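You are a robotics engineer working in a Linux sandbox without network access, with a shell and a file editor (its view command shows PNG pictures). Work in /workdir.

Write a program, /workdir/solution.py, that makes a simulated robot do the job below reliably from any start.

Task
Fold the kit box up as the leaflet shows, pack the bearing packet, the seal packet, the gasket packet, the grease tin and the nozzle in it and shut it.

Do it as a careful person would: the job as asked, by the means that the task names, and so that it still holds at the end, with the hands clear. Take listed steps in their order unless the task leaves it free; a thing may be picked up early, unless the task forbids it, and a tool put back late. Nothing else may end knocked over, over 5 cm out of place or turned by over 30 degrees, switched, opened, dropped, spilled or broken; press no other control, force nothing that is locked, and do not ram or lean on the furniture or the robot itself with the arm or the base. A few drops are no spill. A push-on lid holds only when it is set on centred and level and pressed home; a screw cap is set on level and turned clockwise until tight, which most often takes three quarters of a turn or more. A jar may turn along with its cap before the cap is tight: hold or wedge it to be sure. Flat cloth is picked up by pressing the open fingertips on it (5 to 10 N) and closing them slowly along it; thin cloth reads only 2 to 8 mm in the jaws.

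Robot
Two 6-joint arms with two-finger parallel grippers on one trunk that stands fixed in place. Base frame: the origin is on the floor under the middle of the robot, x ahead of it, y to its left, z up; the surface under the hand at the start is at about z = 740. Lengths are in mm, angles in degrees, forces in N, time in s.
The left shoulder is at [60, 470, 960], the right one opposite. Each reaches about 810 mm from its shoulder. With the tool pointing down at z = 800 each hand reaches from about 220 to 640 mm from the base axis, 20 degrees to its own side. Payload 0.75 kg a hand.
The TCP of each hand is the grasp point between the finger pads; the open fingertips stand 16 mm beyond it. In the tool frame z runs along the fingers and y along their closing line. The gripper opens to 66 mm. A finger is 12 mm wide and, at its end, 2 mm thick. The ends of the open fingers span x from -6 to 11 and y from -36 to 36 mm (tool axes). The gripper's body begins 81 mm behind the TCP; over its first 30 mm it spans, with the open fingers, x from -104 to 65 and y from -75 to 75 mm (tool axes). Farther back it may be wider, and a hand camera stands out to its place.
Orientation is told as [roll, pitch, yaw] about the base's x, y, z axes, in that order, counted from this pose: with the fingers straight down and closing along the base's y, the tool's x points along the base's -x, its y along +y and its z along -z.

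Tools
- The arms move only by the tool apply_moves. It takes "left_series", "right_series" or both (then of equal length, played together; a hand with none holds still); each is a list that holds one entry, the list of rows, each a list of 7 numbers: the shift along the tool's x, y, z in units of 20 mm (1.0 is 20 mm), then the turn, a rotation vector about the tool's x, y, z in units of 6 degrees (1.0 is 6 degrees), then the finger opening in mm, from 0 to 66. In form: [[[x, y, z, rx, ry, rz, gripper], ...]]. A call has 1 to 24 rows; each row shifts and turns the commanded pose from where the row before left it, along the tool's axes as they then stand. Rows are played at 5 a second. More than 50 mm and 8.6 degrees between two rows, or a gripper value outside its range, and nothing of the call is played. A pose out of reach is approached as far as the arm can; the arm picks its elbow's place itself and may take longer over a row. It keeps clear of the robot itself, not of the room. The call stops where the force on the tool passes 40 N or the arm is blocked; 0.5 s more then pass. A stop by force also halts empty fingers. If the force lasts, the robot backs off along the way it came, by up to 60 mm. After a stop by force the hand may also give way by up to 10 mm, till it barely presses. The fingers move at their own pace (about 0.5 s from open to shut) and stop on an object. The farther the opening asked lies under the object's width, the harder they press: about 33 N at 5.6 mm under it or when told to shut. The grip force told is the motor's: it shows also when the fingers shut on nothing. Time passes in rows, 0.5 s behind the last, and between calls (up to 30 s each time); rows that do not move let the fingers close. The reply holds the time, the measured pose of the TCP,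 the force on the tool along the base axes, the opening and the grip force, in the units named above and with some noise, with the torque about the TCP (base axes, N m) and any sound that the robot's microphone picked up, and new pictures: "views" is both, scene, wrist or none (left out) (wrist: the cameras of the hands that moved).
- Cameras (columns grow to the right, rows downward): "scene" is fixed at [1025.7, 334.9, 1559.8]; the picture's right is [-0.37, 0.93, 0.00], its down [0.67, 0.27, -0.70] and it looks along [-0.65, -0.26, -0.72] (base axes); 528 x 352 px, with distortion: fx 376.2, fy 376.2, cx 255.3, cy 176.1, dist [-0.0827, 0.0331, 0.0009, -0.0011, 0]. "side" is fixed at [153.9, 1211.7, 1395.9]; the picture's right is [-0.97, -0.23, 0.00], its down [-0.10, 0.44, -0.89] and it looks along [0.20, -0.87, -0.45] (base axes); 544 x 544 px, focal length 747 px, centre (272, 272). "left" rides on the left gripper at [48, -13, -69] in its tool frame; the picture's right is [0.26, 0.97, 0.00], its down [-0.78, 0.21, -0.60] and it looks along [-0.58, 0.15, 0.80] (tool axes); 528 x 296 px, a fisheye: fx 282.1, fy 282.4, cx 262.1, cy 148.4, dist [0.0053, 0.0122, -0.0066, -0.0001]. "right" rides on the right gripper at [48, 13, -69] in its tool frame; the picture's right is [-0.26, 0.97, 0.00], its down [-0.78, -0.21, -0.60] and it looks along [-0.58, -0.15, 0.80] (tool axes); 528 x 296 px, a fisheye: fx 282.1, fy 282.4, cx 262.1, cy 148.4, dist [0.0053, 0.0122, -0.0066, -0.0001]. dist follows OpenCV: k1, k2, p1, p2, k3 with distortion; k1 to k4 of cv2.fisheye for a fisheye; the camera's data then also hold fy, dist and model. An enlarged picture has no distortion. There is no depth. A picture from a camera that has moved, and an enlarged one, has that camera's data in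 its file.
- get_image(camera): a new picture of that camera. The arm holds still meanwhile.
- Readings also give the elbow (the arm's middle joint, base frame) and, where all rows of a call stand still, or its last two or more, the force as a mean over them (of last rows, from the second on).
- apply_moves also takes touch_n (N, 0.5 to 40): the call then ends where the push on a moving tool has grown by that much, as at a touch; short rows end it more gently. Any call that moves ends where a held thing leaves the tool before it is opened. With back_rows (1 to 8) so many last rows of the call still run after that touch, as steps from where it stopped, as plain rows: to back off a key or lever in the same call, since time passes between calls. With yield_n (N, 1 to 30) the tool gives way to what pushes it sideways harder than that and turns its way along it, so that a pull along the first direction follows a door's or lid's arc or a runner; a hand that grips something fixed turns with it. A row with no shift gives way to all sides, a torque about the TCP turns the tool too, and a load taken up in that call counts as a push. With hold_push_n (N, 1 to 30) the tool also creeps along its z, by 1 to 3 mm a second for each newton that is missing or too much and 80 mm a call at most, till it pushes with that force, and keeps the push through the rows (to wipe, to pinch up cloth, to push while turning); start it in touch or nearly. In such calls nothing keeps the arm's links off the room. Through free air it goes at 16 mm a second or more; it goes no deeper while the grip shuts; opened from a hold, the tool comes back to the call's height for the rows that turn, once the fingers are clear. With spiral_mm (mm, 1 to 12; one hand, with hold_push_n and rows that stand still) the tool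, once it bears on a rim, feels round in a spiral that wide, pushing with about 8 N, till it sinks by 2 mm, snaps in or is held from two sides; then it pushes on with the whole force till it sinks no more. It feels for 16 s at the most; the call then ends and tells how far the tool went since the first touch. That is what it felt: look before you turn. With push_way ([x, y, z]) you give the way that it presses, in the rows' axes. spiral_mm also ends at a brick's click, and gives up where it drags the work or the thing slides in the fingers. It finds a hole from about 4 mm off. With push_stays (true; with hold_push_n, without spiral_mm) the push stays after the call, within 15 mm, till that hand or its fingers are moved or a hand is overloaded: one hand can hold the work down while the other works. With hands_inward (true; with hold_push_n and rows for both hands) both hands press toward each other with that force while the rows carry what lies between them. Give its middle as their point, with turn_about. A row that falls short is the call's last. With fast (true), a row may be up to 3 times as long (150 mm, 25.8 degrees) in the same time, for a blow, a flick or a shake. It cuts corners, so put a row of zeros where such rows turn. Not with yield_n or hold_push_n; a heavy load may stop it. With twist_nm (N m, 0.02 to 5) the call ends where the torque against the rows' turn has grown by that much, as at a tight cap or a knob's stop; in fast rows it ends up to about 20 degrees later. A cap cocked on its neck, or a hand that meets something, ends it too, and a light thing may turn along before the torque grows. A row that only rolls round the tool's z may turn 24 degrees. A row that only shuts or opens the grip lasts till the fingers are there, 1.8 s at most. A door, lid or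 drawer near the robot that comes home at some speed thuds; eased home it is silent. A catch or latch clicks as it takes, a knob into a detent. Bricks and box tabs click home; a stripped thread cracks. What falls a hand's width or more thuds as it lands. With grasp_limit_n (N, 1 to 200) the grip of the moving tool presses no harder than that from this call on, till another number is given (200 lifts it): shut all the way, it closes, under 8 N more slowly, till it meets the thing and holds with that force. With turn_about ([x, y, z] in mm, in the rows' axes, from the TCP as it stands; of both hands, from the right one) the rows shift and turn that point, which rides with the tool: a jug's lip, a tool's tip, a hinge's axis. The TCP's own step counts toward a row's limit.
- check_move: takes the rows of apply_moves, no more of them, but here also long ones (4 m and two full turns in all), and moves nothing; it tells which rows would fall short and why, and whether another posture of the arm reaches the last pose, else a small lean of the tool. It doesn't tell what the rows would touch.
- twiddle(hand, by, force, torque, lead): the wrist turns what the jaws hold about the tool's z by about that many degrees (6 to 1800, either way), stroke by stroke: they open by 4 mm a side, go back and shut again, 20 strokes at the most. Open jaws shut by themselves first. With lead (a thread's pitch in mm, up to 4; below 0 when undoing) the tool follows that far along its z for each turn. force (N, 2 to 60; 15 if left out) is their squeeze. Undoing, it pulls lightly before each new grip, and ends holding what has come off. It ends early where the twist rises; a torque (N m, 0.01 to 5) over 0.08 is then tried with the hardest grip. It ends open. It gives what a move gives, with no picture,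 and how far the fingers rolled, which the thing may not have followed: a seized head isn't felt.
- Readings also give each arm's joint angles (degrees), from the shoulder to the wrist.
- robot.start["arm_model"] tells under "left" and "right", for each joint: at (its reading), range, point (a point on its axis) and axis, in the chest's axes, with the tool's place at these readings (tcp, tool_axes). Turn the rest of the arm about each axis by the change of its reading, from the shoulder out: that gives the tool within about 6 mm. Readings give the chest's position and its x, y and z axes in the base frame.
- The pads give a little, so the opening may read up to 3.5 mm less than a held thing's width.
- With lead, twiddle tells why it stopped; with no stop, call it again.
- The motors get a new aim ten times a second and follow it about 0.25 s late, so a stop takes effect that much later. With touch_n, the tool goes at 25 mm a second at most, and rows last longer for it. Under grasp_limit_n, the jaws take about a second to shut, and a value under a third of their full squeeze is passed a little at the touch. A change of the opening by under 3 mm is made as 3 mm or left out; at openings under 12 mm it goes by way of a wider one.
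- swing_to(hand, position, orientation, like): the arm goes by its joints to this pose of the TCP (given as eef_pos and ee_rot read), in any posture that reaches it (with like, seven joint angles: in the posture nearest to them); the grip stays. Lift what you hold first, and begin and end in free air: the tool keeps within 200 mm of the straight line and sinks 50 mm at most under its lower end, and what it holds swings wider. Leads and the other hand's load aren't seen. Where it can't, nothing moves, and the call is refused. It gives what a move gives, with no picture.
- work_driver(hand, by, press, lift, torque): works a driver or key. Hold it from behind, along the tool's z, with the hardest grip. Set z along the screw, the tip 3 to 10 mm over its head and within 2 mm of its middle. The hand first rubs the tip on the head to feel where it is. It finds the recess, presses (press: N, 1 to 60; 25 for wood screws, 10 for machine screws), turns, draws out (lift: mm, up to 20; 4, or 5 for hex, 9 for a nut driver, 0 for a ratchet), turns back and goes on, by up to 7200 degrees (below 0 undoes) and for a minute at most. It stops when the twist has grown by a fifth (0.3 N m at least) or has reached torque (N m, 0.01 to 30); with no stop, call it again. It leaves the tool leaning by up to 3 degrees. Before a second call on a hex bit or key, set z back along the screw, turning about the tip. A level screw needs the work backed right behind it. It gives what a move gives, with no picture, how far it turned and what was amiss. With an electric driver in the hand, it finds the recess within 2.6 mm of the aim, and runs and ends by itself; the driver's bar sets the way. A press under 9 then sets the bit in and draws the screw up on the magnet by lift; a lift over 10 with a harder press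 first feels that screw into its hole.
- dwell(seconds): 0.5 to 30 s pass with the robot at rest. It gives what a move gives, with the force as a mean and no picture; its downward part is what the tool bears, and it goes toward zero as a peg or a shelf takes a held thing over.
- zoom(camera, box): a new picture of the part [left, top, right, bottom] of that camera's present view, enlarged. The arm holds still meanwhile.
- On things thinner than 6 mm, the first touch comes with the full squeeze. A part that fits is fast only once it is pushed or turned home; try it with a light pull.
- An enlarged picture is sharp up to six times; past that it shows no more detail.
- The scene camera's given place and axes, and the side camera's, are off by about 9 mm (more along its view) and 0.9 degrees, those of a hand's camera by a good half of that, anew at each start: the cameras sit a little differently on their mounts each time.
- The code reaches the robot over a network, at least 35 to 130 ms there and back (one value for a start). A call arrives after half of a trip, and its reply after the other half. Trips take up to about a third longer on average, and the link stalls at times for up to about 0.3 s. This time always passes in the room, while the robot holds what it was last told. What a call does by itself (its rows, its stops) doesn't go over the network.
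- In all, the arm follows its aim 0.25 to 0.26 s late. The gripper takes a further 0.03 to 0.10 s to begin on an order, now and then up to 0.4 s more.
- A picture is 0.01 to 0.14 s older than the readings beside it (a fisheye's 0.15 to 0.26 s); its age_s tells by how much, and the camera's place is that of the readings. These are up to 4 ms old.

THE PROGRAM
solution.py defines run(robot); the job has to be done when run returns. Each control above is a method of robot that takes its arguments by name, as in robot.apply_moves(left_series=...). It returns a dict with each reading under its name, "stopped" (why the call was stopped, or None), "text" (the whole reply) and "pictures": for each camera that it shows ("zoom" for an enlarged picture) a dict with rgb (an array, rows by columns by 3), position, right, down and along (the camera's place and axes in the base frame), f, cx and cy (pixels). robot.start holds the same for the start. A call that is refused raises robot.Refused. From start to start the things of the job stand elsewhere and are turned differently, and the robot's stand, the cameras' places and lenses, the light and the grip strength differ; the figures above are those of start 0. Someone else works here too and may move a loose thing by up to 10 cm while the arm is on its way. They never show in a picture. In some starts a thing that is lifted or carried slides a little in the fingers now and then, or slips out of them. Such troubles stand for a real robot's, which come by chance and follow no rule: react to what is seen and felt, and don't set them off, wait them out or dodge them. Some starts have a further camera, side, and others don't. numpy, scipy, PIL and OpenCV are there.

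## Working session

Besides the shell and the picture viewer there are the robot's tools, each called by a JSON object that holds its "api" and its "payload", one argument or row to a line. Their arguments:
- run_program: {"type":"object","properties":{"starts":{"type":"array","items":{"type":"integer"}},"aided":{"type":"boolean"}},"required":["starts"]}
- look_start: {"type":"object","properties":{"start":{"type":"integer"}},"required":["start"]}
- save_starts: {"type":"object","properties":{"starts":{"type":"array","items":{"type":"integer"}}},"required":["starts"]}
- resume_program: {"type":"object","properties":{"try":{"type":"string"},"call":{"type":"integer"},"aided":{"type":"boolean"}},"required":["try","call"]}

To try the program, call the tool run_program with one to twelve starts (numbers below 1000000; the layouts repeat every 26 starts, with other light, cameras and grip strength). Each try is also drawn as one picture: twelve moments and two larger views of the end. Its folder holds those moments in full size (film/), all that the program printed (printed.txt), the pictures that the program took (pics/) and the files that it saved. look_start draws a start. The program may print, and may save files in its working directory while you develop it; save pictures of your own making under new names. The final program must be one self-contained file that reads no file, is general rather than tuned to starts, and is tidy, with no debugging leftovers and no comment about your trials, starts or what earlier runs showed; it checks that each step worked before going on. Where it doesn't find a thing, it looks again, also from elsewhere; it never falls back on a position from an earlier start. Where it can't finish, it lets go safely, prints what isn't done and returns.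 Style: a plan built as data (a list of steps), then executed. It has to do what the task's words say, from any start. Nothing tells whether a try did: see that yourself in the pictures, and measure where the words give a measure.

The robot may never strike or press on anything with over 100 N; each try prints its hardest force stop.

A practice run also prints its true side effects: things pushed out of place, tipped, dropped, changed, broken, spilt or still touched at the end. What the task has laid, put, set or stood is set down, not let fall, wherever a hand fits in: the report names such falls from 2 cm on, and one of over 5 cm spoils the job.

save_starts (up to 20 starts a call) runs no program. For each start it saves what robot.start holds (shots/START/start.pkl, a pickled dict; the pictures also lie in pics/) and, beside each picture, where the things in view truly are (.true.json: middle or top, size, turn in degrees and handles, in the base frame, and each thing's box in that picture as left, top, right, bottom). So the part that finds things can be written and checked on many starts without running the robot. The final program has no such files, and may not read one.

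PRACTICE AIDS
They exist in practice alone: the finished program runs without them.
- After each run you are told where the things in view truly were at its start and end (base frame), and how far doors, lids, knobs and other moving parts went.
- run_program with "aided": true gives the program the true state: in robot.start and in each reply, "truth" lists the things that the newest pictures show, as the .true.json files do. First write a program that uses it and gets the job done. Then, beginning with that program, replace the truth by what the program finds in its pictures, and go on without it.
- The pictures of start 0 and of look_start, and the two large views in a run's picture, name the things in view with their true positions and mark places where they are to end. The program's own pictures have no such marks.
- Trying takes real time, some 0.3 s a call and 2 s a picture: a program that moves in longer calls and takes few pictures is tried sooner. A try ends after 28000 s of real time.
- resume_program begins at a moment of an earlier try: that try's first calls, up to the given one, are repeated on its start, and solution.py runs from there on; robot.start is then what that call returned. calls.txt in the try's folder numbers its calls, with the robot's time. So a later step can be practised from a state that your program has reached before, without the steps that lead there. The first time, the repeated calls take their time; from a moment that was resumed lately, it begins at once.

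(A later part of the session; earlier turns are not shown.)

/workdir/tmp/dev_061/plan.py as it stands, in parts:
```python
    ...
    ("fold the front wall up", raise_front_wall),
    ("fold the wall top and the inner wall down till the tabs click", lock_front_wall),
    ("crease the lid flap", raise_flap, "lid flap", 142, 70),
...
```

```bash
cd /workdir; for s in 0 5 10 15; do echo "#### $s"; sed -n '/^== 12 /,/^== 15 /p' runs/061_start$s/log.txt | sed -E 's/ (FBE|NBE)=[0-9\/!]*//g; s/\| l (.*) r \[.*/| \1/; s/fold the wall top and the inner wall down till the tabs click//; s/ e \[[^]]*\]//; s/hand out of reach, approached as far as the arm can//; s/ +/ /g' | grep -v "slide miss" | awk '/squeezed/{n++; if(n>1) next} !/squeezed/{n=0} {print}' | cut -c1-150; done
```

```text
#### 0
== 12 @540 1163s crease the wall top
550 ~ flat [388 -8 1] FFE=89 IW=154 NFE=88 WT=25 | [ -4 101 5] e[-4 1 0] w0.0 g25.0
558 look l [389 -8 2] 0.96 WT=9/11 IW=90/88
== 13 @559 1203s fold the front wall up
 !! 564 right : row 2 (row 2: the arm would meet the other arm; short by 17.0
 !! 565 right : row 1 (row 1: the arm would meet the other arm; short by 15.0
576 ~ raised [395 -14 1] FFE=89 FW=78 IW=39 NFE=88 WT=8 | [-2 78 73] e[5 3 2] w2.2 g18.4
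586 look l [395 -14 2] 0.9 FW=28/28 IW=68/68 FFE=105/89!
TROUBLE 586 fold the front wall up - the front wall doesn't stay up []
593 look l [396 -16 2] 0.96 
609 look l [394 2 1] 0.94 
620 ~ raised [393 2 1] FFE=93 FW=91 IW=26 NFE=92 WT=8 | [-3 67 72] e[-4 -1 1] w2.2 g20.3
630 look l [394 2 1] 0.93 FW=43/44 IW=55/55
== 14 @631 1343s 
642 ~ [74 14 76 66] [393 1 1] FFE=90 FW=45 IW=74 NFE=88 WT=11 | [40 93 64] e[-6 -4 0] w65.9 g0.0
644 ~ [ 79 22 100 62] [393 1 1] FFE=90 FS=80 FW=45 IW=73 WT=11 | [44 88 42] e[-2 -1 -2] w63.0 g0.6
646 ~ [ 86 35 105 36] [399 -3 -2] FFE=74 FW=37 IW=73 NFE=88 WT=11 | [ 45 106 33] e[ 9 24 2] w36.8 g7.6
648 ~ [ 90 55 102 24] [404 -6 -4] FFE=54 FW=26 IW=73 NFE=88 WT=15 | [ 45 116 25] e[17 32 3] w25.9 g8.7
653 ~ squeezed [405 -8 -5] FFE=45 FW=26 IW=34 NFE=88 WT=38 | [ 44 125 23] e[19 33 5] w5.8 g20.3
TROUBLE 653 - the inner wall hasn't come down over the ears []
664 look l [409 -9 -5] 0.85 FW=33/34 WT=20/15 IW=50/55 FS=80/67! FFE=91/69! NS=78/80 NFE=89/88
680 look l [400 2 -2] 0.8 FS=80/67! FFE=91/69!
691 ~ [74. 14. 77. 66.] [399 1 -3] FFE=97 FW=70 IW=76 NFE=88 WT=16 | [41 95 66] e[-4 -3 3] w65.9 g0.1
693 ~ [ 79 22 100 62] [399 1 -3] FFE=123 FS=77 FW=85 IW=79 WT=17 | [40 77 54] e[ -4 -13 11] w63.4 g1.4
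695 ~ [ 86 35 105 36] [399 1 -3] FFE=134 FS=90 FW=89 IW=87 WT=17 | [41 66 48] e[ -3 -11 17] w37.1 g4.9
697 ~ [ 90 55 102 24] [400 1 -3] FFE=135 FS=92 FW=91 IW=91 WT=13 | [41 67 48] e[-3 -9 26] w30.1 g19.4
702 ~ squeezed [400 1 -3] FFE=131 FS=92 FW=91 IW=103 WT=2 | [41 68 48] e[ -2 -13 30] w26.9 g33.0
 !! 709 left : row 1 (row 1: the arm can't take that pose from this posture; 
 !! 710 stopped in row 3 (left hand): the force on the tool passed its limit at 53 N (the readings are from after the stop); the
TROUBLE 710 - stopped in row 3 (left hand): the force on the tool passed its limit at 53 N (the readings are from after the stop); the commanded pose 
723 look l [403 0 -3] 0.89 FW=53/52 WT=20/9! IW=61/73! FS=80/81 FFE=91/88 NS=78/84! NFE=89/88
735 look l [402 1 -2] 0.85 WT=20/9! IW=62/73! NS=78/84!
743 ~ [74. 14. 88. 66.] [402 0 -3] FFE=88 FS=81 FW=71 IW=92 WT=11 | [45 97 58] e[1 1 0] w65.6 g0.1
745 ~ [ 79 22 100 62] [402 0 -3] FFE=94 FS=88 FW=80 IW=105 WT=13 | [46 88 45] e[ 1 -2 1] w62.7 g0.1
747 ~ [ 86 35 105 36] [402 0 -3] FFE=89 FS=89 FW=86 IW=122 WT=16 | [45 75 30] e[ 0 -2 -1] w35.5 g0.8
749 ~ [ 90 55 102 24] [402 0 -3] FFE=90 FS=88 FW=90 IW=132 WT=20 | [45 72 20] e[ 0 -3 -2] w23.0 g4.8
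754 ~ squeezed [402 0 -3] FFE=90 FS=89 FW=91 IW=121 WT=58 | [45 78 18] e[ 0 -2 0] w8.0 g23.0
760 look r [402 1 -3] 0.97 
771 ~ pressed 79.0 [403 0 -4] FFE=90 FS=89 FW=90 IW=101 NFE=90 NS=89 WT=79 | [46 79 18] e[ 3 -1 0] w9.0 g6.9
 !! 772 heard: click, click
773 ~ grip 0 [403 0 -4] FFE=90 FS=89 FW=90 IW=101 NFE=90 NS=89 WT=80 | [46 79 17] e[ 3 -1 -1] w8.3 g32.6
775 ~ grip 14 [403 0 -4] FFE=90 FS=89 FW=91 IW=97 NFE=90 NS=89 WT=83 | [46 78 17] e[ 3 -1 -1] w14.4 g0.1
 !! 779 right : row 4 (row 4: the arm would meet the other arm; short by 14.0
 !! 780 left : row 2 (row 2: the arm would meet the other arm; short by 36.0 
785 look l [403 3 -3] 0.93 FW=92/89 WT=87/83 IW=106/96! FS=90/89 FFE=90/90 NS=90/89 NFE=90/90
== 15 @786 1673s crease the lid flap
#### 5
== 12 @503 1096s crease the wall top
514 ~ flat [404 -6 3] FFE=88 IW=154 NFE=87 WT=25 | [ 3 104 6] e[3 3 1] w0.0 g16.2
522 look l [404 -5 3] 0.83 WT=9/11 IW=92/89
== 13 @523 1144s fold the front wall up
 !! 527 right : row 17 (row 17: the arm would meet the other arm; short by 8.
 !! 528 right : row 1 (row 1: the arm would meet the other arm; short by 30.0
 !! 529 right : row 1 (row 1: the arm would meet the other arm; short by 15.0
541 ~ raised [413 -11 3] FFE=88 FW=81 IW=36 NFE=88 WT=8 | [ 2 79 70] e[11 4 -1] w2.2 g21.2
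551 look l [411 -9 3] 0.82 FW=32/33 IW=65/65
== 14 @552 1200s 
568 look l [395 -2 1] 0.8 
576 ~ [74. 14. 80. 66.] [395 -2 0] FFE=88 FS=78 FW=39 IW=83 WT=11 | [45 94 58] e[ 0 -2 -3] w65.9 g0.0
578 ~ [ 79 22 100 62] [395 -2 0] FFE=88 FS=78 FW=38 IW=83 WT=11 | [46 92 39] e[ 1 2 -5] w63.0 g0.4
580 ~ [ 86 35 105 36] [398 -4 -1] FFE=89 FS=78 FW=25 IW=138 WT=17 | [48 88 27] e[ 8 9 -4] w36.7 g1.0
582 ~ [ 90 55 102 24] [398 -4 -1] FFE=88 FS=78 FW=27 IW=153 WT=17 | [45 79 17] e[ 5 2 -5] w23.0 g0.0
587 ~ squeezed [397 -4 0] FFE=86 FS=78 FW=27 IW=154 WT=20 | [44 81 13] e[ 0 -1 -5] w3.2 g3.7
TROUBLE 587 - the inner wall hasn't come down over the ears []
598 look l [396 -4 0] 0.77 FW=34/34 WT=20/11! IW=84/92! FS=78/78 FFE=89/88 NS=81/83 NFE=87/87
609 ~ [ 74. 14. 110. 66.] [396 -5 0] FFE=132 FS=92 FW=81 IW=99 WT=12 | [50 93 50] e[ 4 -4 6] w65.2 g0.0
611 ~ [ 79 22 100 62] [396 -5 -1] FFE=135 FS=92 FW=85 IW=96 WT=12 | [48 87 49] e[ 4 -3 6] w60.5 g0.0
613 ~ [ 86 35 105 36] [396 -5 -1] FFE=136 FS=92 FW=89 IW=93 WT=12 | [49 70 49] e[ 4 -6 18] w34.2 g0.0
615 ~ [ 90 55 102 24] [396 -5 -1] FFE=136 FS=92 FW=91 IW=96 WT=7 | [49 67 48] e[ 5 -8 26] w31.0 g20.2
620 ~ squeezed [396 -5 -1] FFE=134 FS=92 FW=91 IW=100 WT=4 | [49 67 49] e[ 5 -13 31] w28.4 g20.7
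 !! 630 left : row 1 (row 1: the arm can't take that pose from this posture; 
 !! 631 stopped in row 5 (left hand): the force on the tool passed its limit at 43 N (the readings are from after the stop); the
TROUBLE 631 - stopped in row 5 (left hand): the force on the tool passed its limit at 43 N (the readings are from after the stop); the commanded pose 
646 look l [395 0 0] 0.76 WIDE FW=52/52 WT=20/18 IW=87/92 FS=78/82 FFE=89/86 NS=81/86 NFE=87/87
654 ~ [ 74. 14. 113. 66.] [395 -1 0] FFE=112 FS=90 FW=77 IW=96 WT=19 | [45 91 48] e[-1 -6 5] w65.9 g0.0
656 ~ [ 79 22 100 62] [395 -1 0] FFE=110 FS=92 FW=77 IW=99 WT=19 | [46 89 46] e[ 0 -1 2] w62.3 g0.1
658 ~ [ 86 35 105 36] [395 -1 0] FFE=110 FS=92 FW=81 IW=102 WT=15 | [46 73 44] e[ 1 -3 13] w37.1 g5.0
660 ~ [ 90 55 102 24] [395 -1 0] FFE=110 FS=92 FW=90 IW=113 WT=3 | [47 68 41] e[ 1 -7 19] w32.0 g18.3
665 ~ squeezed [395 -1 0] FFE=108 FS=92 FW=91 IW=114 WT=3 | [47 68 41] e[ 1 -12 23] w29.2 g21.0
 !! 669 left : row 1 (row 1: the arm can't take that pose from this posture; 
671 ~ squeezed [396 -2 0] FFE=90 FS=88 FW=91 IW=122 WT=56 | [49 78 27] e[ 5 -3 9] w9.0 g20.6
677 look r [395 2 0] 0.79 
688 ~ pressed 79.0 [396 9 1] FFE=90 FS=88 FW=90 IW=100 NFE=90 NS=88 WT=71 | [46 75 3] e[ -3 6 -15] w16.9 g3.7
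690 ~ grip 0 [396 9 1] FFE=90 FS=88 FW=90 IW=100 NFE=90 NS=88 WT=71 | [46 75 3] e[ -3 6 -15] w16.2 g19.0
692 ~ grip 14 [396 8 1] FFE=90 FS=88 FW=90 IW=101 NFE=90 NS=88 WT=71 | [46 76 3] e[ -3 7 -15] w16.2 g5.0
695 ~ pressed 79.0 [396 8 1] FFE=91 FS=88 FW=91 IW=102 NFE=91 NS=88 WT=70 | [46 76 3] e[ -3 7 -15] w15.8 g3.5
697 ~ grip 0 [396 8 1] FFE=91 FS=88 FW=91 IW=103 NFE=91 NS=88 WT=70 | [46 76 3] e[ -3 7 -15] w14.8 g21.1
699 ~ grip 14 [396 8 1] FFE=91 FS=88 FW=91 IW=103 NFE=91 NS=88 WT=70 | [46 76 3] e[ -3 7 -15] w15.1 g3.1
702 ~ pressed 79.0 [396 8 1] FFE=91 FS=88 FW=91 IW=104 NFE=91 NS=88 WT=70 | [46 76 3] e[ -3 7 -15] w15.1 g2.7
704 ~ grip 0 [396 8 1] FFE=91 FS=88 FW=91 IW=104 NFE=91 NS=88 WT=69 | [46 76 3] e[ -3 7 -15] w14.0 g21.1
706 ~ grip 14 [396 8 1] FFE=91 FS=88 FW=91 IW=104 NFE=91 NS=88 WT=70 | [47 76 4] e[ -2 6 -14] w15.1 g0.5
 !! 708 heard: click, click
709 ~ pressed 79.0 [395 6 0] FFE=90 FS=89 FW=91 IW=97 NFE=90 NS=89 WT=83 | [47 80 4] e[ -3 7 -14] w13.7 g0.0
711 ~ grip 0 [396 6 0] FFE=90 FS=89 FW=90 IW=97 NFE=90 NS=89 WT=84 | [46 79 4] e[ -3 7 -14] w8.6 g21.4
713 ~ grip 14 [396 6 0] FFE=90 FS=89 FW=91 IW=94 NFE=90 NS=89 WT=86 | [47 79 4] e[ -2 7 -14] w13.7 g0.1
723 look l [394 17 1] 0.78 FW=91/89 WT=87/85 IW=105/94! FS=90/89 FFE=90/90 NS=90/89 NFE=90/90
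== 15 @724 1606s crease the lid flap
#### 10
== 12 @527 1120s crease the wall top
539 ~ flat [394 -8 0] FFE=88 IW=154 NFE=87 WT=26 | [ 3 101 7] e[2 2 2] w0.0 g15.5
547 look l [395 -8 0] 0.94 WT=9/11 IW=91/88
== 13 @548 1169s fold the front wall up
 !! 552 right : row 16 (row 16: the arm would meet the other arm; short by 7.
 !! 553 right : row 1 (row 1: the arm would meet the other arm; short by 28.0
 !! 554 right : row 1 (row 1: the arm would meet the other arm; short by 14.0
567 ~ raised [401 -16 0] FFE=88 FW=81 IW=35 NFE=88 WT=8 | [ 1 77 73] e[7 0 2] w2.1 g20.2
577 look l [400 -16 0] 0.94 FW=33/34 IW=65/65
== 14 @578 1228s 
594 look l [396 -3 0] 0.94 
603 ~ [74. 14. 80. 66.] [396 -3 0] FFE=88 FS=80 FW=39 IW=83 WT=11 | [44 89 62] e[-2 -5 0] w66.0 g0.1
605 ~ [ 79 22 100 62] [396 -3 0] FFE=88 FS=80 FW=38 IW=86 WT=11 | [46 86 43] e[ 0 -1 -1] w63.4 g1.3
607 ~ [ 86 35 105 36] [400 -6 -2] FFE=90 FS=83 FW=28 IW=137 WT=17 | [46 85 30] e[ 7 6 -1] w36.4 g0.7
609 ~ [ 90 55 102 24] [400 -6 -2] FFE=90 FS=83 FW=31 IW=147 WT=17 | [44 75 23] e[ 5 -2 1] w24.6 g0.3
614 ~ squeezed [400 -6 -2] FFE=88 FS=82 FW=29 IW=154 WT=19 | [37 80 14] e[-2 -2 -4] w2.3 g19.6
TROUBLE 614 - the inner wall hasn't come down over the ears []
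625 look l [399 -6 -2] 0.94 FW=36/35 WT=20/11! IW=84/91! FS=80/81 FFE=90/89 NS=80/85 NFE=88/87
636 ~ [ 74. 14. 110. 66.] [398 -7 -2] FFE=123 FS=90 FW=75 IW=102 WT=12 | [46 90 50] e[ 0 -6 6] w65.1 g0.0
638 ~ [ 79 22 100 62] [398 -7 -2] FFE=125 FS=92 FW=77 IW=102 WT=12 | [46 86 49] e[ 0 -3 6] w61.0 g0.1
640 ~ [ 86 35 105 36] [398 -7 -2] FFE=128 FS=92 FW=84 IW=101 WT=9 | [47 68 48] e[ 1 -7 17] w37.4 g4.8
642 ~ [ 90 55 102 24] [399 -8 -2] FFE=131 FS=92 FW=90 IW=104 | [46 66 48] e[ 2 -10 26] w35.8 g16.9
647 ~ squeezed [399 -8 -2] FFE=130 FS=92 FW=90 IW=105 | [46 65 48] e[ 2 -15 30] w34.2 g19.9
TROUBLE 658 - the inner wall hasn't come down over the ears []
669 look l [389 -1 1] 0.91 FW=42/41 WT=20/8! IW=81/91! FS=80/83 FFE=90/78! NS=80/87! NFE=88/87
679 ~ [ 74. 14. 107. 66.] [390 -2 1] FFE=112 FS=85 FW=88 IW=95 WT=9 | [44 90 52] e[ 0 -6 6] w65.8 g0.0
681 ~ [ 79 22 100 62] [390 -2 1] FFE=112 FS=91 FW=90 IW=102 WT=12 | [44 86 48] e[ 0 -3 4] w62.4 g0.1
683 ~ [ 86 35 105 36] [390 -2 1] FFE=89 FS=89 FW=86 IW=125 WT=13 | [43 74 31] e[-1 -2 0] w36.1 g0.4
685 ~ [ 90 55 102 24] [390 -2 1] FFE=90 FS=88 FW=90 IW=133 WT=16 | [43 71 23] e[-1 -3 1] w24.2 g2.3
690 ~ squeezed [390 -2 1] FFE=90 FS=89 FW=91 IW=129 WT=37 | [42 75 22] e[-2 -5 4] w14.6 g19.9
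707 look r [389 -3 1] 0.97 
 !! 716 heard: click, click
717 ~ pressed 79.0 [388 -6 0] FFE=90 FS=89 FW=90 IW=100 NFE=90 NS=89 WT=80 | [41 79 21] e[ 0 -3 3] w9.1 g5.6
719 ~ grip 0 [388 -6 0] FFE=90 FS=89 FW=90 IW=100 NFE=90 NS=89 WT=80 | [41 79 21] e[ 0 -3 3] w8.6 g20.4
721 ~ grip 14 [388 -6 0] FFE=90 FS=89 FW=91 IW=96 NFE=90 NS=89 WT=85 | [40 79 21] e[ 0 -3 3] w13.7 g0.1
730 look l [388 -5 0] 0.96 FW=90/89 WT=87/84 IW=105/95! FS=90/89 FFE=90/90 NS=90/89 NFE=90/90
== 15 @731 1579s crease the lid flap
#### 15
== 12 @657 1324s crease the wall top
669 ~ flat [390 2 179] FFE=90 IW=154 NFE=90 WT=26 | r [ 2 99 5] e[0 1 0] w0.0 g18.5 l [ 1 -113 3] e[ 0 -2 0] w0.0 g7.0
677 look r [392 3 179] 0.93 WT=9/11 IW=89/88
== 13 @678 1366s fold the front wall up
 !! 683 left : row 2 (row 2: the arm would meet the other arm; short by 13.0 
 !! 684 left : row 1 (row 1: the arm would meet the other arm; short by 16.0 
695 ~ raised [400 10 180] FFE=90 FW=78 IW=38 NFE=90 WT=8 | r [-1 79 73] e[9 3 1] w2.1 g24.8 l [ -4 -124 3] e[ 3 -2 0] w0.0 g6.8
705 look r [401 10 179] 0.86 FW=28/29 IW=68/67 FFE=105/90!
TROUBLE 705 fold the front wall up - the front wall doesn't stay up []
712 look r [400 11 179] 0.96 
727 look r [397 3 180] 0.9 
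738 ~ raised [395 3 180] FFE=98 FW=92 IW=25 NFE=104 WT=8 | r [ 1 69 71] e[ 0 0 -1] w2.0 g25.2 l [ 2 -131 3] e[ 0 -2 0] w0.0 g6.5
748 look r [397 4 180] 0.87 FW=43/45 IW=55/54
== 14 @749 1500s 
757 ~ [74 14 76 66] [395 3 180] FFE=91 FS=77 FW=64 IW=89 WT=13 | r [46 93 64] e[ 0 -3 -1] w65.9 g0.1 l [ 1 -111 3] e[-1 0 0] w0.0 g7.3
759 ~ [ 79 22 100 62] [395 3 180] FFE=108 FS=87 FW=76 IW=99 WT=13 | r [46 80 49] e[ 0 -9 5] w63.2 g0.5 l [ 1 -111 3] e[-1 0 0] w0.0 g6.9
761 ~ [ 86 35 105 36] [395 3 180] FFE=102 FS=92 FW=82 IW=110 WT=11 | r [47 71 40] e[ 1 -4 9] w38.7 g7.5 l [ 1 -111 3] e[-1 0 0] w0.0 g6.8
763 ~ [ 90 55 102 24] [395 3 180] FFE=90 FS=86 FW=90 IW=125 WT=22 | r [49 71 26] e[ 3 -2 4] w25.0 g3.7 l [ 1 -111 3] e[-1 0 0] w0.0 g6.8
768 ~ squeezed [395 3 180] FFE=90 FS=88 FW=91 IW=122 WT=58 | r [49 78 22] e[3 0 4] w8.1 g25.4 l [ 1 -111 3] e[-1 0 0] w0.0 g7.3
774 look l [396 4 180] 0.94 
 !! 781 heard: click, click
782 ~ pressed 79.0 [ 396 3 -179] FFE=90 FS=89 FW=90 IW=101 NFE=90 NS=89 WT=80 | r [49 78 19] e[ 3 -2 1] w9.2 g3.5 l [-69 73 52] e[ 1 -2 1] w0.0 g6.7
784 ~ grip 0 [ 396 3 -179] FFE=90 FS=89 FW=90 IW=100 NFE=90 NS=89 WT=80 | r [49 78 19] e[ 3 -2 1] w8.5 g25.1 l [-69 73 52] e[ 1 -2 1] w0.0 g7.1
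786 ~ grip 14 [ 396 3 -179] FFE=90 FS=89 FW=91 IW=96 NFE=90 NS=89 WT=85 | r [49 77 19] e[ 3 -2 1] w14.6 g0.1 l [-70 73 51] e[ 1 -2 0] w0.0 g7.0
795 look r [397 3 181] 0.93 FW=91/89 WT=87/84 IW=106/95! FS=90/89 FFE=90/90 NS=90/89 NFE=90/90
== 15 @796 1613s crease the lid flap
```

```bash
cd /workdir; for s in 0 1 2 5 10 15; do echo "#### $s"; sed -n '/^== 12 /,/^== 14 /p' runs/058_start$s/log.txt | sed -E 's/ (FBE|NBE)=[0-9\/!]*//g; s/\| l (.*) r \[.*/| \1/; s/\| r (.*) l \[.*/| \1/; s/fold the wall top and the inner wall down till the tabs click//; s/ e \[[^]]*\]//; s/ \[ ?[0-9]{3} +-?[0-9]+ +-?[0-9]+\]//; s/ +/ /g' | grep -v "slide miss\|!!\|pressed\|grip\|pinch" | head -11| cut -c1-130; done; grep -n -A16 "def roll_wall_over" tmp/dev_058/fold.py | tail -12
```

```text
#### 0
== 12 @529 954s fold the front wall up
553 look l 0.94 FW=39/40 IW=57/55
== 13 @554 1018s 
565 ~ (84, 6, 72, 66) FFE=84 FS=77 FW=71 IW=86 WT=7 | [45 90 67] e[0 0 0] w65.9 g0.0
567 ~ (86, 12, 100, 66) FFE=94 FS=82 FW=79 IW=98 WT=8 | [46 80 53] e[ 1 -6 6] w65.9 g0.6
569 ~ (88, 25, 105, 36) FFE=89 FS=86 FW=83 IW=112 WT=10 | [45 70 39] e[ 0 -3 3] w36.5 g0.1
571 ~ (90, 55, 100, 24) FFE=90 FS=88 FW=90 IW=132 WT=16 | [44 71 26] e[-1 -3 2] w24.3 g1.5
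576 ~ squeezed FFE=90 FS=89 FW=91 IW=121 WT=58 | [45 78 20] e[ 0 -2 2] w8.0 g22.9
582 look r 0.95 
633 look l 0.89 FW=53/52 WT=25/34! IW=83/75! FS=82/82 FFE=101/81! NS=85/85 NFE=79/84
TROUBLE 633 - the tabs haven't clicked []
#### 1
== 12 @515 927s fold the front wall up
544 look l 0.86 FW=41/42 IW=55/52 FFE=68/77!
== 13 @545 996s 
554 ~ (84, 6, 72, 66) FFE=88 FS=74 FW=80 IW=78 WT=6 | [46 88 67] e[ 1 -1 1] w65.5 g0.1
556 ~ (86, 12, 100, 66) FFE=101 FS=80 FW=88 IW=88 WT=8 | [46 77 54] e[ 1 -8 8] w66.1 g1.2
558 ~ (88, 25, 105, 36) FFE=90 FS=83 FW=89 IW=113 WT=10 | [45 68 38] e[ 0 -4 2] w35.8 g0.8
560 ~ (90, 55, 100, 24) FFE=90 FS=84 FW=90 IW=118 WT=16 | [46 68 34] e[ 1 -5 10] w26.9 g13.2
565 ~ squeezed FFE=90 FS=88 FW=91 IW=123 WT=55 | [45 77 30] e[ 1 -2 12] w8.1 g32.6
571 look r 0.9 
593 look l 0.88 FW=90/89 WT=86/89 IW=107/90! FS=89/89 FFE=84/90 NS=87/89 NFE=85/90
== 14 @594 1123s crease the lid flap
#### 2
== 12 @600 1055s fold the front wall up
624 look l 0.87 FW=43/44 IW=50/50
== 13 @625 1113s 
634 ~ (84, 6, 72, 66) FFE=92 FS=74 FW=86 IW=73 WT=4 | [45 84 67] e[ 0 -6 1] w65.2 g0.1
636 ~ (86, 12, 100, 66) FFE=103 FS=77 FW=93 IW=80 WT=6 | [45 74 58] e[ 0 -12 11] w65.5 g0.1
638 ~ (88, 25, 105, 36) FFE=102 FS=81 FW=92 IW=92 WT=7 | [45 62 49] e[ 0 -11 13] w37.8 g6.1
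640 ~ (90, 55, 100, 24) FFE=100 FS=82 FW=92 IW=99 WT=4 | [46 64 49] e[ 1 -9 25] w31.3 g22.6
645 ~ squeezed FFE=96 FS=84 FW=91 IW=111 WT=3 | [45 71 48] e[ 5 -10 30] w17.6 g24.7
TROUBLE 645 - the inner wall hasn't come down over the ears []
656 look l 0.92 FW=50/52 WT=25/1! IW=43/64! FS=79/79 FFE=94/79! NS=84/85 NFE=86/84
674 look l 0.8 WT=24/1! IW=43/64! FFE=94/79!
#### 5
== 12 @571 1057s fold the front wall up
600 look l 0.79 FW=41/43 IW=49/46 NFE=71/77
== 13 @601 1117s 
611 ~ (84, 6, 72, 66) FFE=93 FS=77 FW=91 IW=65 WT=6 | [43 88 67] e[-2 -1 0] w65.5 g0.0
613 ~ (86, 12, 100, 66) FFE=92 FS=79 FW=91 IW=88 WT=9 | [44 83 53] e[-1 -2 7] w65.5 g0.0
615 ~ (88, 25, 105, 36) FFE=92 FS=81 FW=91 IW=98 WT=13 | [44 69 45] e[-1 -3 9] w34.6 g0.1
617 ~ (90, 55, 100, 24) FFE=91 FS=83 FW=91 IW=111 WT=13 | [45 69 39] e[-1 -4 15] w29.2 g10.5
622 ~ squeezed FFE=90 FS=86 FW=90 IW=126 WT=16 | [45 74 36] e[-1 -4 18] w18.4 g16.3
TROUBLE 622 - the inner wall hasn't come down over the ears []
633 look l 0.78 FW=49/52 WT=25/4! IW=54/72! FS=86/82 FFE=107/81! NS=82/85 NFE=84/83
644 ~ (84, 6, 72, 66) FFE=86 FS=80 FW=76 IW=85 WT=5 | [44 88 67] e[-4 -2 0] w65.9 g0.2
#### 10
== 12 @498 891s fold the front wall up
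528 look l 0.94 FW=42/43 IW=51/47
== 13 @529 959s 
540 ~ (84, 6, 72, 66) FFE=85 FS=77 FW=75 IW=79 WT=8 | [44 86 70] e[-1 -3 4] w65.8 g0.1
542 ~ (86, 12, 100, 66) FFE=94 FS=81 FW=80 IW=94 WT=9 | [44 79 54] e[-1 -7 7] w66.0 g0.1
544 ~ (88, 25, 105, 36) FFE=89 FS=85 FW=84 IW=109 WT=11 | [44 69 41] e[-1 -3 5] w36.8 g0.5
546 ~ (90, 55, 100, 24) FFE=90 FS=86 FW=90 IW=127 WT=16 | [44 70 29] e[-1 -2 5] w25.4 g4.9
551 ~ squeezed FFE=90 FS=87 FW=90 IW=125 WT=39 | [44 76 28] e[-1 -3 10] w13.9 g19.8
TROUBLE 551 - the inner wall hasn't come down over the ears []
562 look l 0.88 FW=52/51 WT=25/17! IW=67/74! FS=84/83 FFE=114/82! NS=84/87 NFE=90/85
577 look l 0.91 WT=24/17! IW=66/74! FFE=101/82! NFE=90/85
#### 15
== 12 @720 1213s fold the front wall up
749 look r 0.9 FW=42/43 IW=56/53
== 13 @750 1275s 
761 ~ (84, 6, 72, 66) FFE=86 FS=76 FW=76 IW=84 WT=6 | [46 90 64] e[ 0 0 -2] w65.8 g0.0
763 ~ (86, 12, 100, 66) FFE=99 FS=80 FW=86 IW=93 WT=6 | [46 79 53] e[ 0 -7 6] w66.0 g0.2
765 ~ (88, 25, 105, 36) FFE=89 FS=85 FW=89 IW=119 WT=10 | [45 70 34] e[-1 -2 -2] w36.1 g0.7
767 ~ (90, 55, 100, 24) FFE=90 FS=86 FW=90 IW=126 WT=23 | [45 70 24] e[-1 -2 0] w24.4 g1.7
772 ~ squeezed FFE=90 FS=88 FW=91 IW=121 WT=59 | [45 78 19] e[-1 0 1] w8.1 g24.8
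778 look l 0.94 
829 look r 0.8 FW=52/52 WT=25/33! IW=79/72! FS=81/81 FFE=89/80! NS=84/85 NFE=92/84!
TROUBLE 829 - the tabs haven't clicked []
352-    def pose(stage):
353-        tip = box.frames(dict(zip(FRONT, stage)))["inner wall"](vec(x, 167.3, 0))
354-        return placed(tip + box.way(0, stage[3] / 2), axes, TIP)
355-
356-    last = [box.angles[name] for name in FRONT] + [66]
357-    rig.travel(arm, pose(last).shifted(box.way(0, 25, 45)), 66)
358-    rig.move(arm, pose(last).shifted(box.way(0, 25)))
359-    for stage, push in (((84, 6, 72, 66), (0, -1.2, -1)), ((86, 12, 100, 66), (0, 0, -4)), ((88, 25, 105, 36), (0, 0, -4)),
360-                        ((90, 55, 100, 24), (0, 0, -4))):
361-        way, last = np.linspace(last, stage, 9)[1:], stage
362-        rig.move(arm, [pose(each) for each in way], list(way[:, 3]), push=box.way(*push), rest=1, grasp_limit_n=30)
363-        trace(job, str(stage))  # dev
```

```bash
cd /workdir; for s in 0 2 5 10 15; do echo "#### $s"; sed -n '/^== 24 /,$p' runs/061_start$s/log.txt | sed -E 's/ (FBE|NBE|FFE|NFE|IW|WT|FW|NS|FS)=[0-9\/!]*//g; s/ e \[[^]]*\]//; s/hand out of reach, approached as far as the arm can//; s/ w0.0 g[0-9.]*//g; s/ +/ /g' | cut -c1-170; done
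```

```text
#### 0
== 24 @1187 2372s shut the lid
1195 ~ half [402 4 -3] Fw=89 LID=52 FL=66 Nw=90 | l [21 76 52] e[ 0 -1 1] r [-27 16 124] e[-2 -3 2]
1199 ~ tucked [402 4 -4] Fw=89 LID=69 FL=106 Nw=90 | l [24 66 78] e[ 4 4 -1] r [-26 33 97] e[-2 -1 3]
1201 ~ entered [402 4 -4] LID=79 FL=98 Nw=90 | l [21 70 60] e[1 3 0] w0.3 g0.1 r [-26 40 78] e[-1 -1 6]
1205 ~ home [402 4 -4] LID=94 FL=86 Nw=90 | l [ 18 123 90] e[-1 3 -2] w0.3 g0.1 r [-29 39 45] e[-4 -4 -5]
1213 look l [403 4 -3] 0.98 BW=86/88 LID=93/94 FL=77/86! Nw=97/90!
== 25 @1214 2432s take the hands clear
END @1216 2434s cpu 105
#### 2
== 24 @1079 2147s shut the lid
1089 ~ half [385 -2 -4] Fw=86 LID=54 FL=67 Nw=87 | l [25 77 51] e[2 0 0] r [-20 18 122] e[ 3 -1 0]
1093 ~ tucked [385 -2 -4] Fw=87 LID=68 FL=110 Nw=87 | l [27 64 79] e[5 3 0] r [-20 35 96] e[3 0 2]
1095 ~ entered [385 -2 -4] LID=79 FL=102 Nw=87 | l [24 70 58] e[ 2 3 -2] r [-20 42 75] e[3 1 3]
1099 ~ home [385 -2 -4] LID=92 FL=88 Nw=88 | l [ 22 122 91] e[-1 2 -1] r [-23 42 45] e[-1 -2 -5]
1107 look l [385 -3 -4] 0.92 BW=89/90 LID=97/92 FL=80/88!
== 25 @1108 2214s take the hands clear
END @1110 2217s cpu 96
#### 5
== 24 @1079 2187s shut the lid
1088 ~ half [392 -5 -3] Fw=94 LID=54 FL=84 Nw=89 | l [19 74 51] e[ 0 -4 0] r [-23 19 122] e[ 3 -1 0]
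1092 ~ tucked [392 -4 -3] Fw=94 LID=68 FL=114 Nw=89 | l [23 64 77] e[ 4 3 -2] r [-23 35 95] e[3 1 1]
1094 ~ entered [392 -4 -3] LID=79 FL=108 Nw=89 | l [19 69 56] e[ 0 3 -4] r [-23 41 74] e[3 1 2]
1098 ~ home [392 -4 -3] LID=92 FL=88 Nw=89 | l [ 18 120 91] e[-1 0 -1] r [-25 43 45] e[ 1 0 -6]
1106 look l [391 -2 -2] 0.73 BW=86/87 LID=85/89 FL=83/90! Nw=104/89!
TROUBLE 1106 shut the lid - the lid isn't shut []
1113 look l [392 -4 -2] 0.84 FL=83/90! Nw=104/89!
1117 ~ home [392 -4 -3] LID=92 FL=88 Nw=89 | l [ 46 90 132] e[3 0 0] w65.9 g0.0 r [-24 43 44] e[ 1 0 -6]
1125 look l [391 -3 -2] 0.82 BW=85/87 LID=92/90 FL=83/89! Nw=104/89!
== 25 @1126 2291s take the hands clear
END @1128 2293s cpu 140
#### 10
== 24 @1057 2127s shut the lid
1067 ~ half [390 4 -1] Fw=92 LID=54 FL=68 Nw=88 | l [22 74 52] e[ 2 -4 1] r [-22 19 121] e[ 3 -1 -1]
1071 ~ tucked [390 7 0] Fw=92 LID=68 FL=114 Nw=88 | l [26 63 77] e[ 5 4 -2] r [-21 33 95] e[4 0 1]
1073 ~ entered [390 7 0] Fw=92 LID=78 FL=110 Nw=88 | l [24 68 58] e[ 2 3 -2] r [-20 39 75] e[4 0 3]
1077 ~ home [390 7 0] LID=92 FL=88 Nw=88 | l [ 22 119 91] e[-1 1 -1] r [-23 41 45] e[ 2 -1 -5]
1085 look l [390 7 -1] 0.99 BW=86/87 LID=92/91 FL=81/88!
== 25 @1086 2195s take the hands clear
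END @1088 2198s cpu 97
#### 15
== 24 @1134 2177s shut the lid
1141 ~ half [ 393 -1 -178] Fw=92 LID=54 FL=66 Nw=87 | r [23 77 51] e[ 1 -1 0] l [-20 19 121] e[ 3 -2 -1]
1145 ~ tucked [ 393 -1 -178] Fw=92 LID=69 FL=106 Nw=87 | r [28 67 79] e[5 5 0] l [-20 35 95] e[3 0 0] w0.1 g0.4
1147 ~ entered [ 393 -1 -178] LID=79 FL=100 Nw=87 | r [22 71 58] e[ 0 3 -2] l [-19 43 75] e[4 1 3]
1151 ~ home [ 393 -1 -178] LID=92 FL=88 Nw=88 | r [ 21 122 90] e[-2 1 -2] l [-22 44 45] e[ 1 0 -6]
1159 look r [394 0 183] 0.99 BW=86/87 LID=92/91 FL=80/88!
== 25 @1160 2242s take the hands clear
END @1162 2245s cpu 103
```

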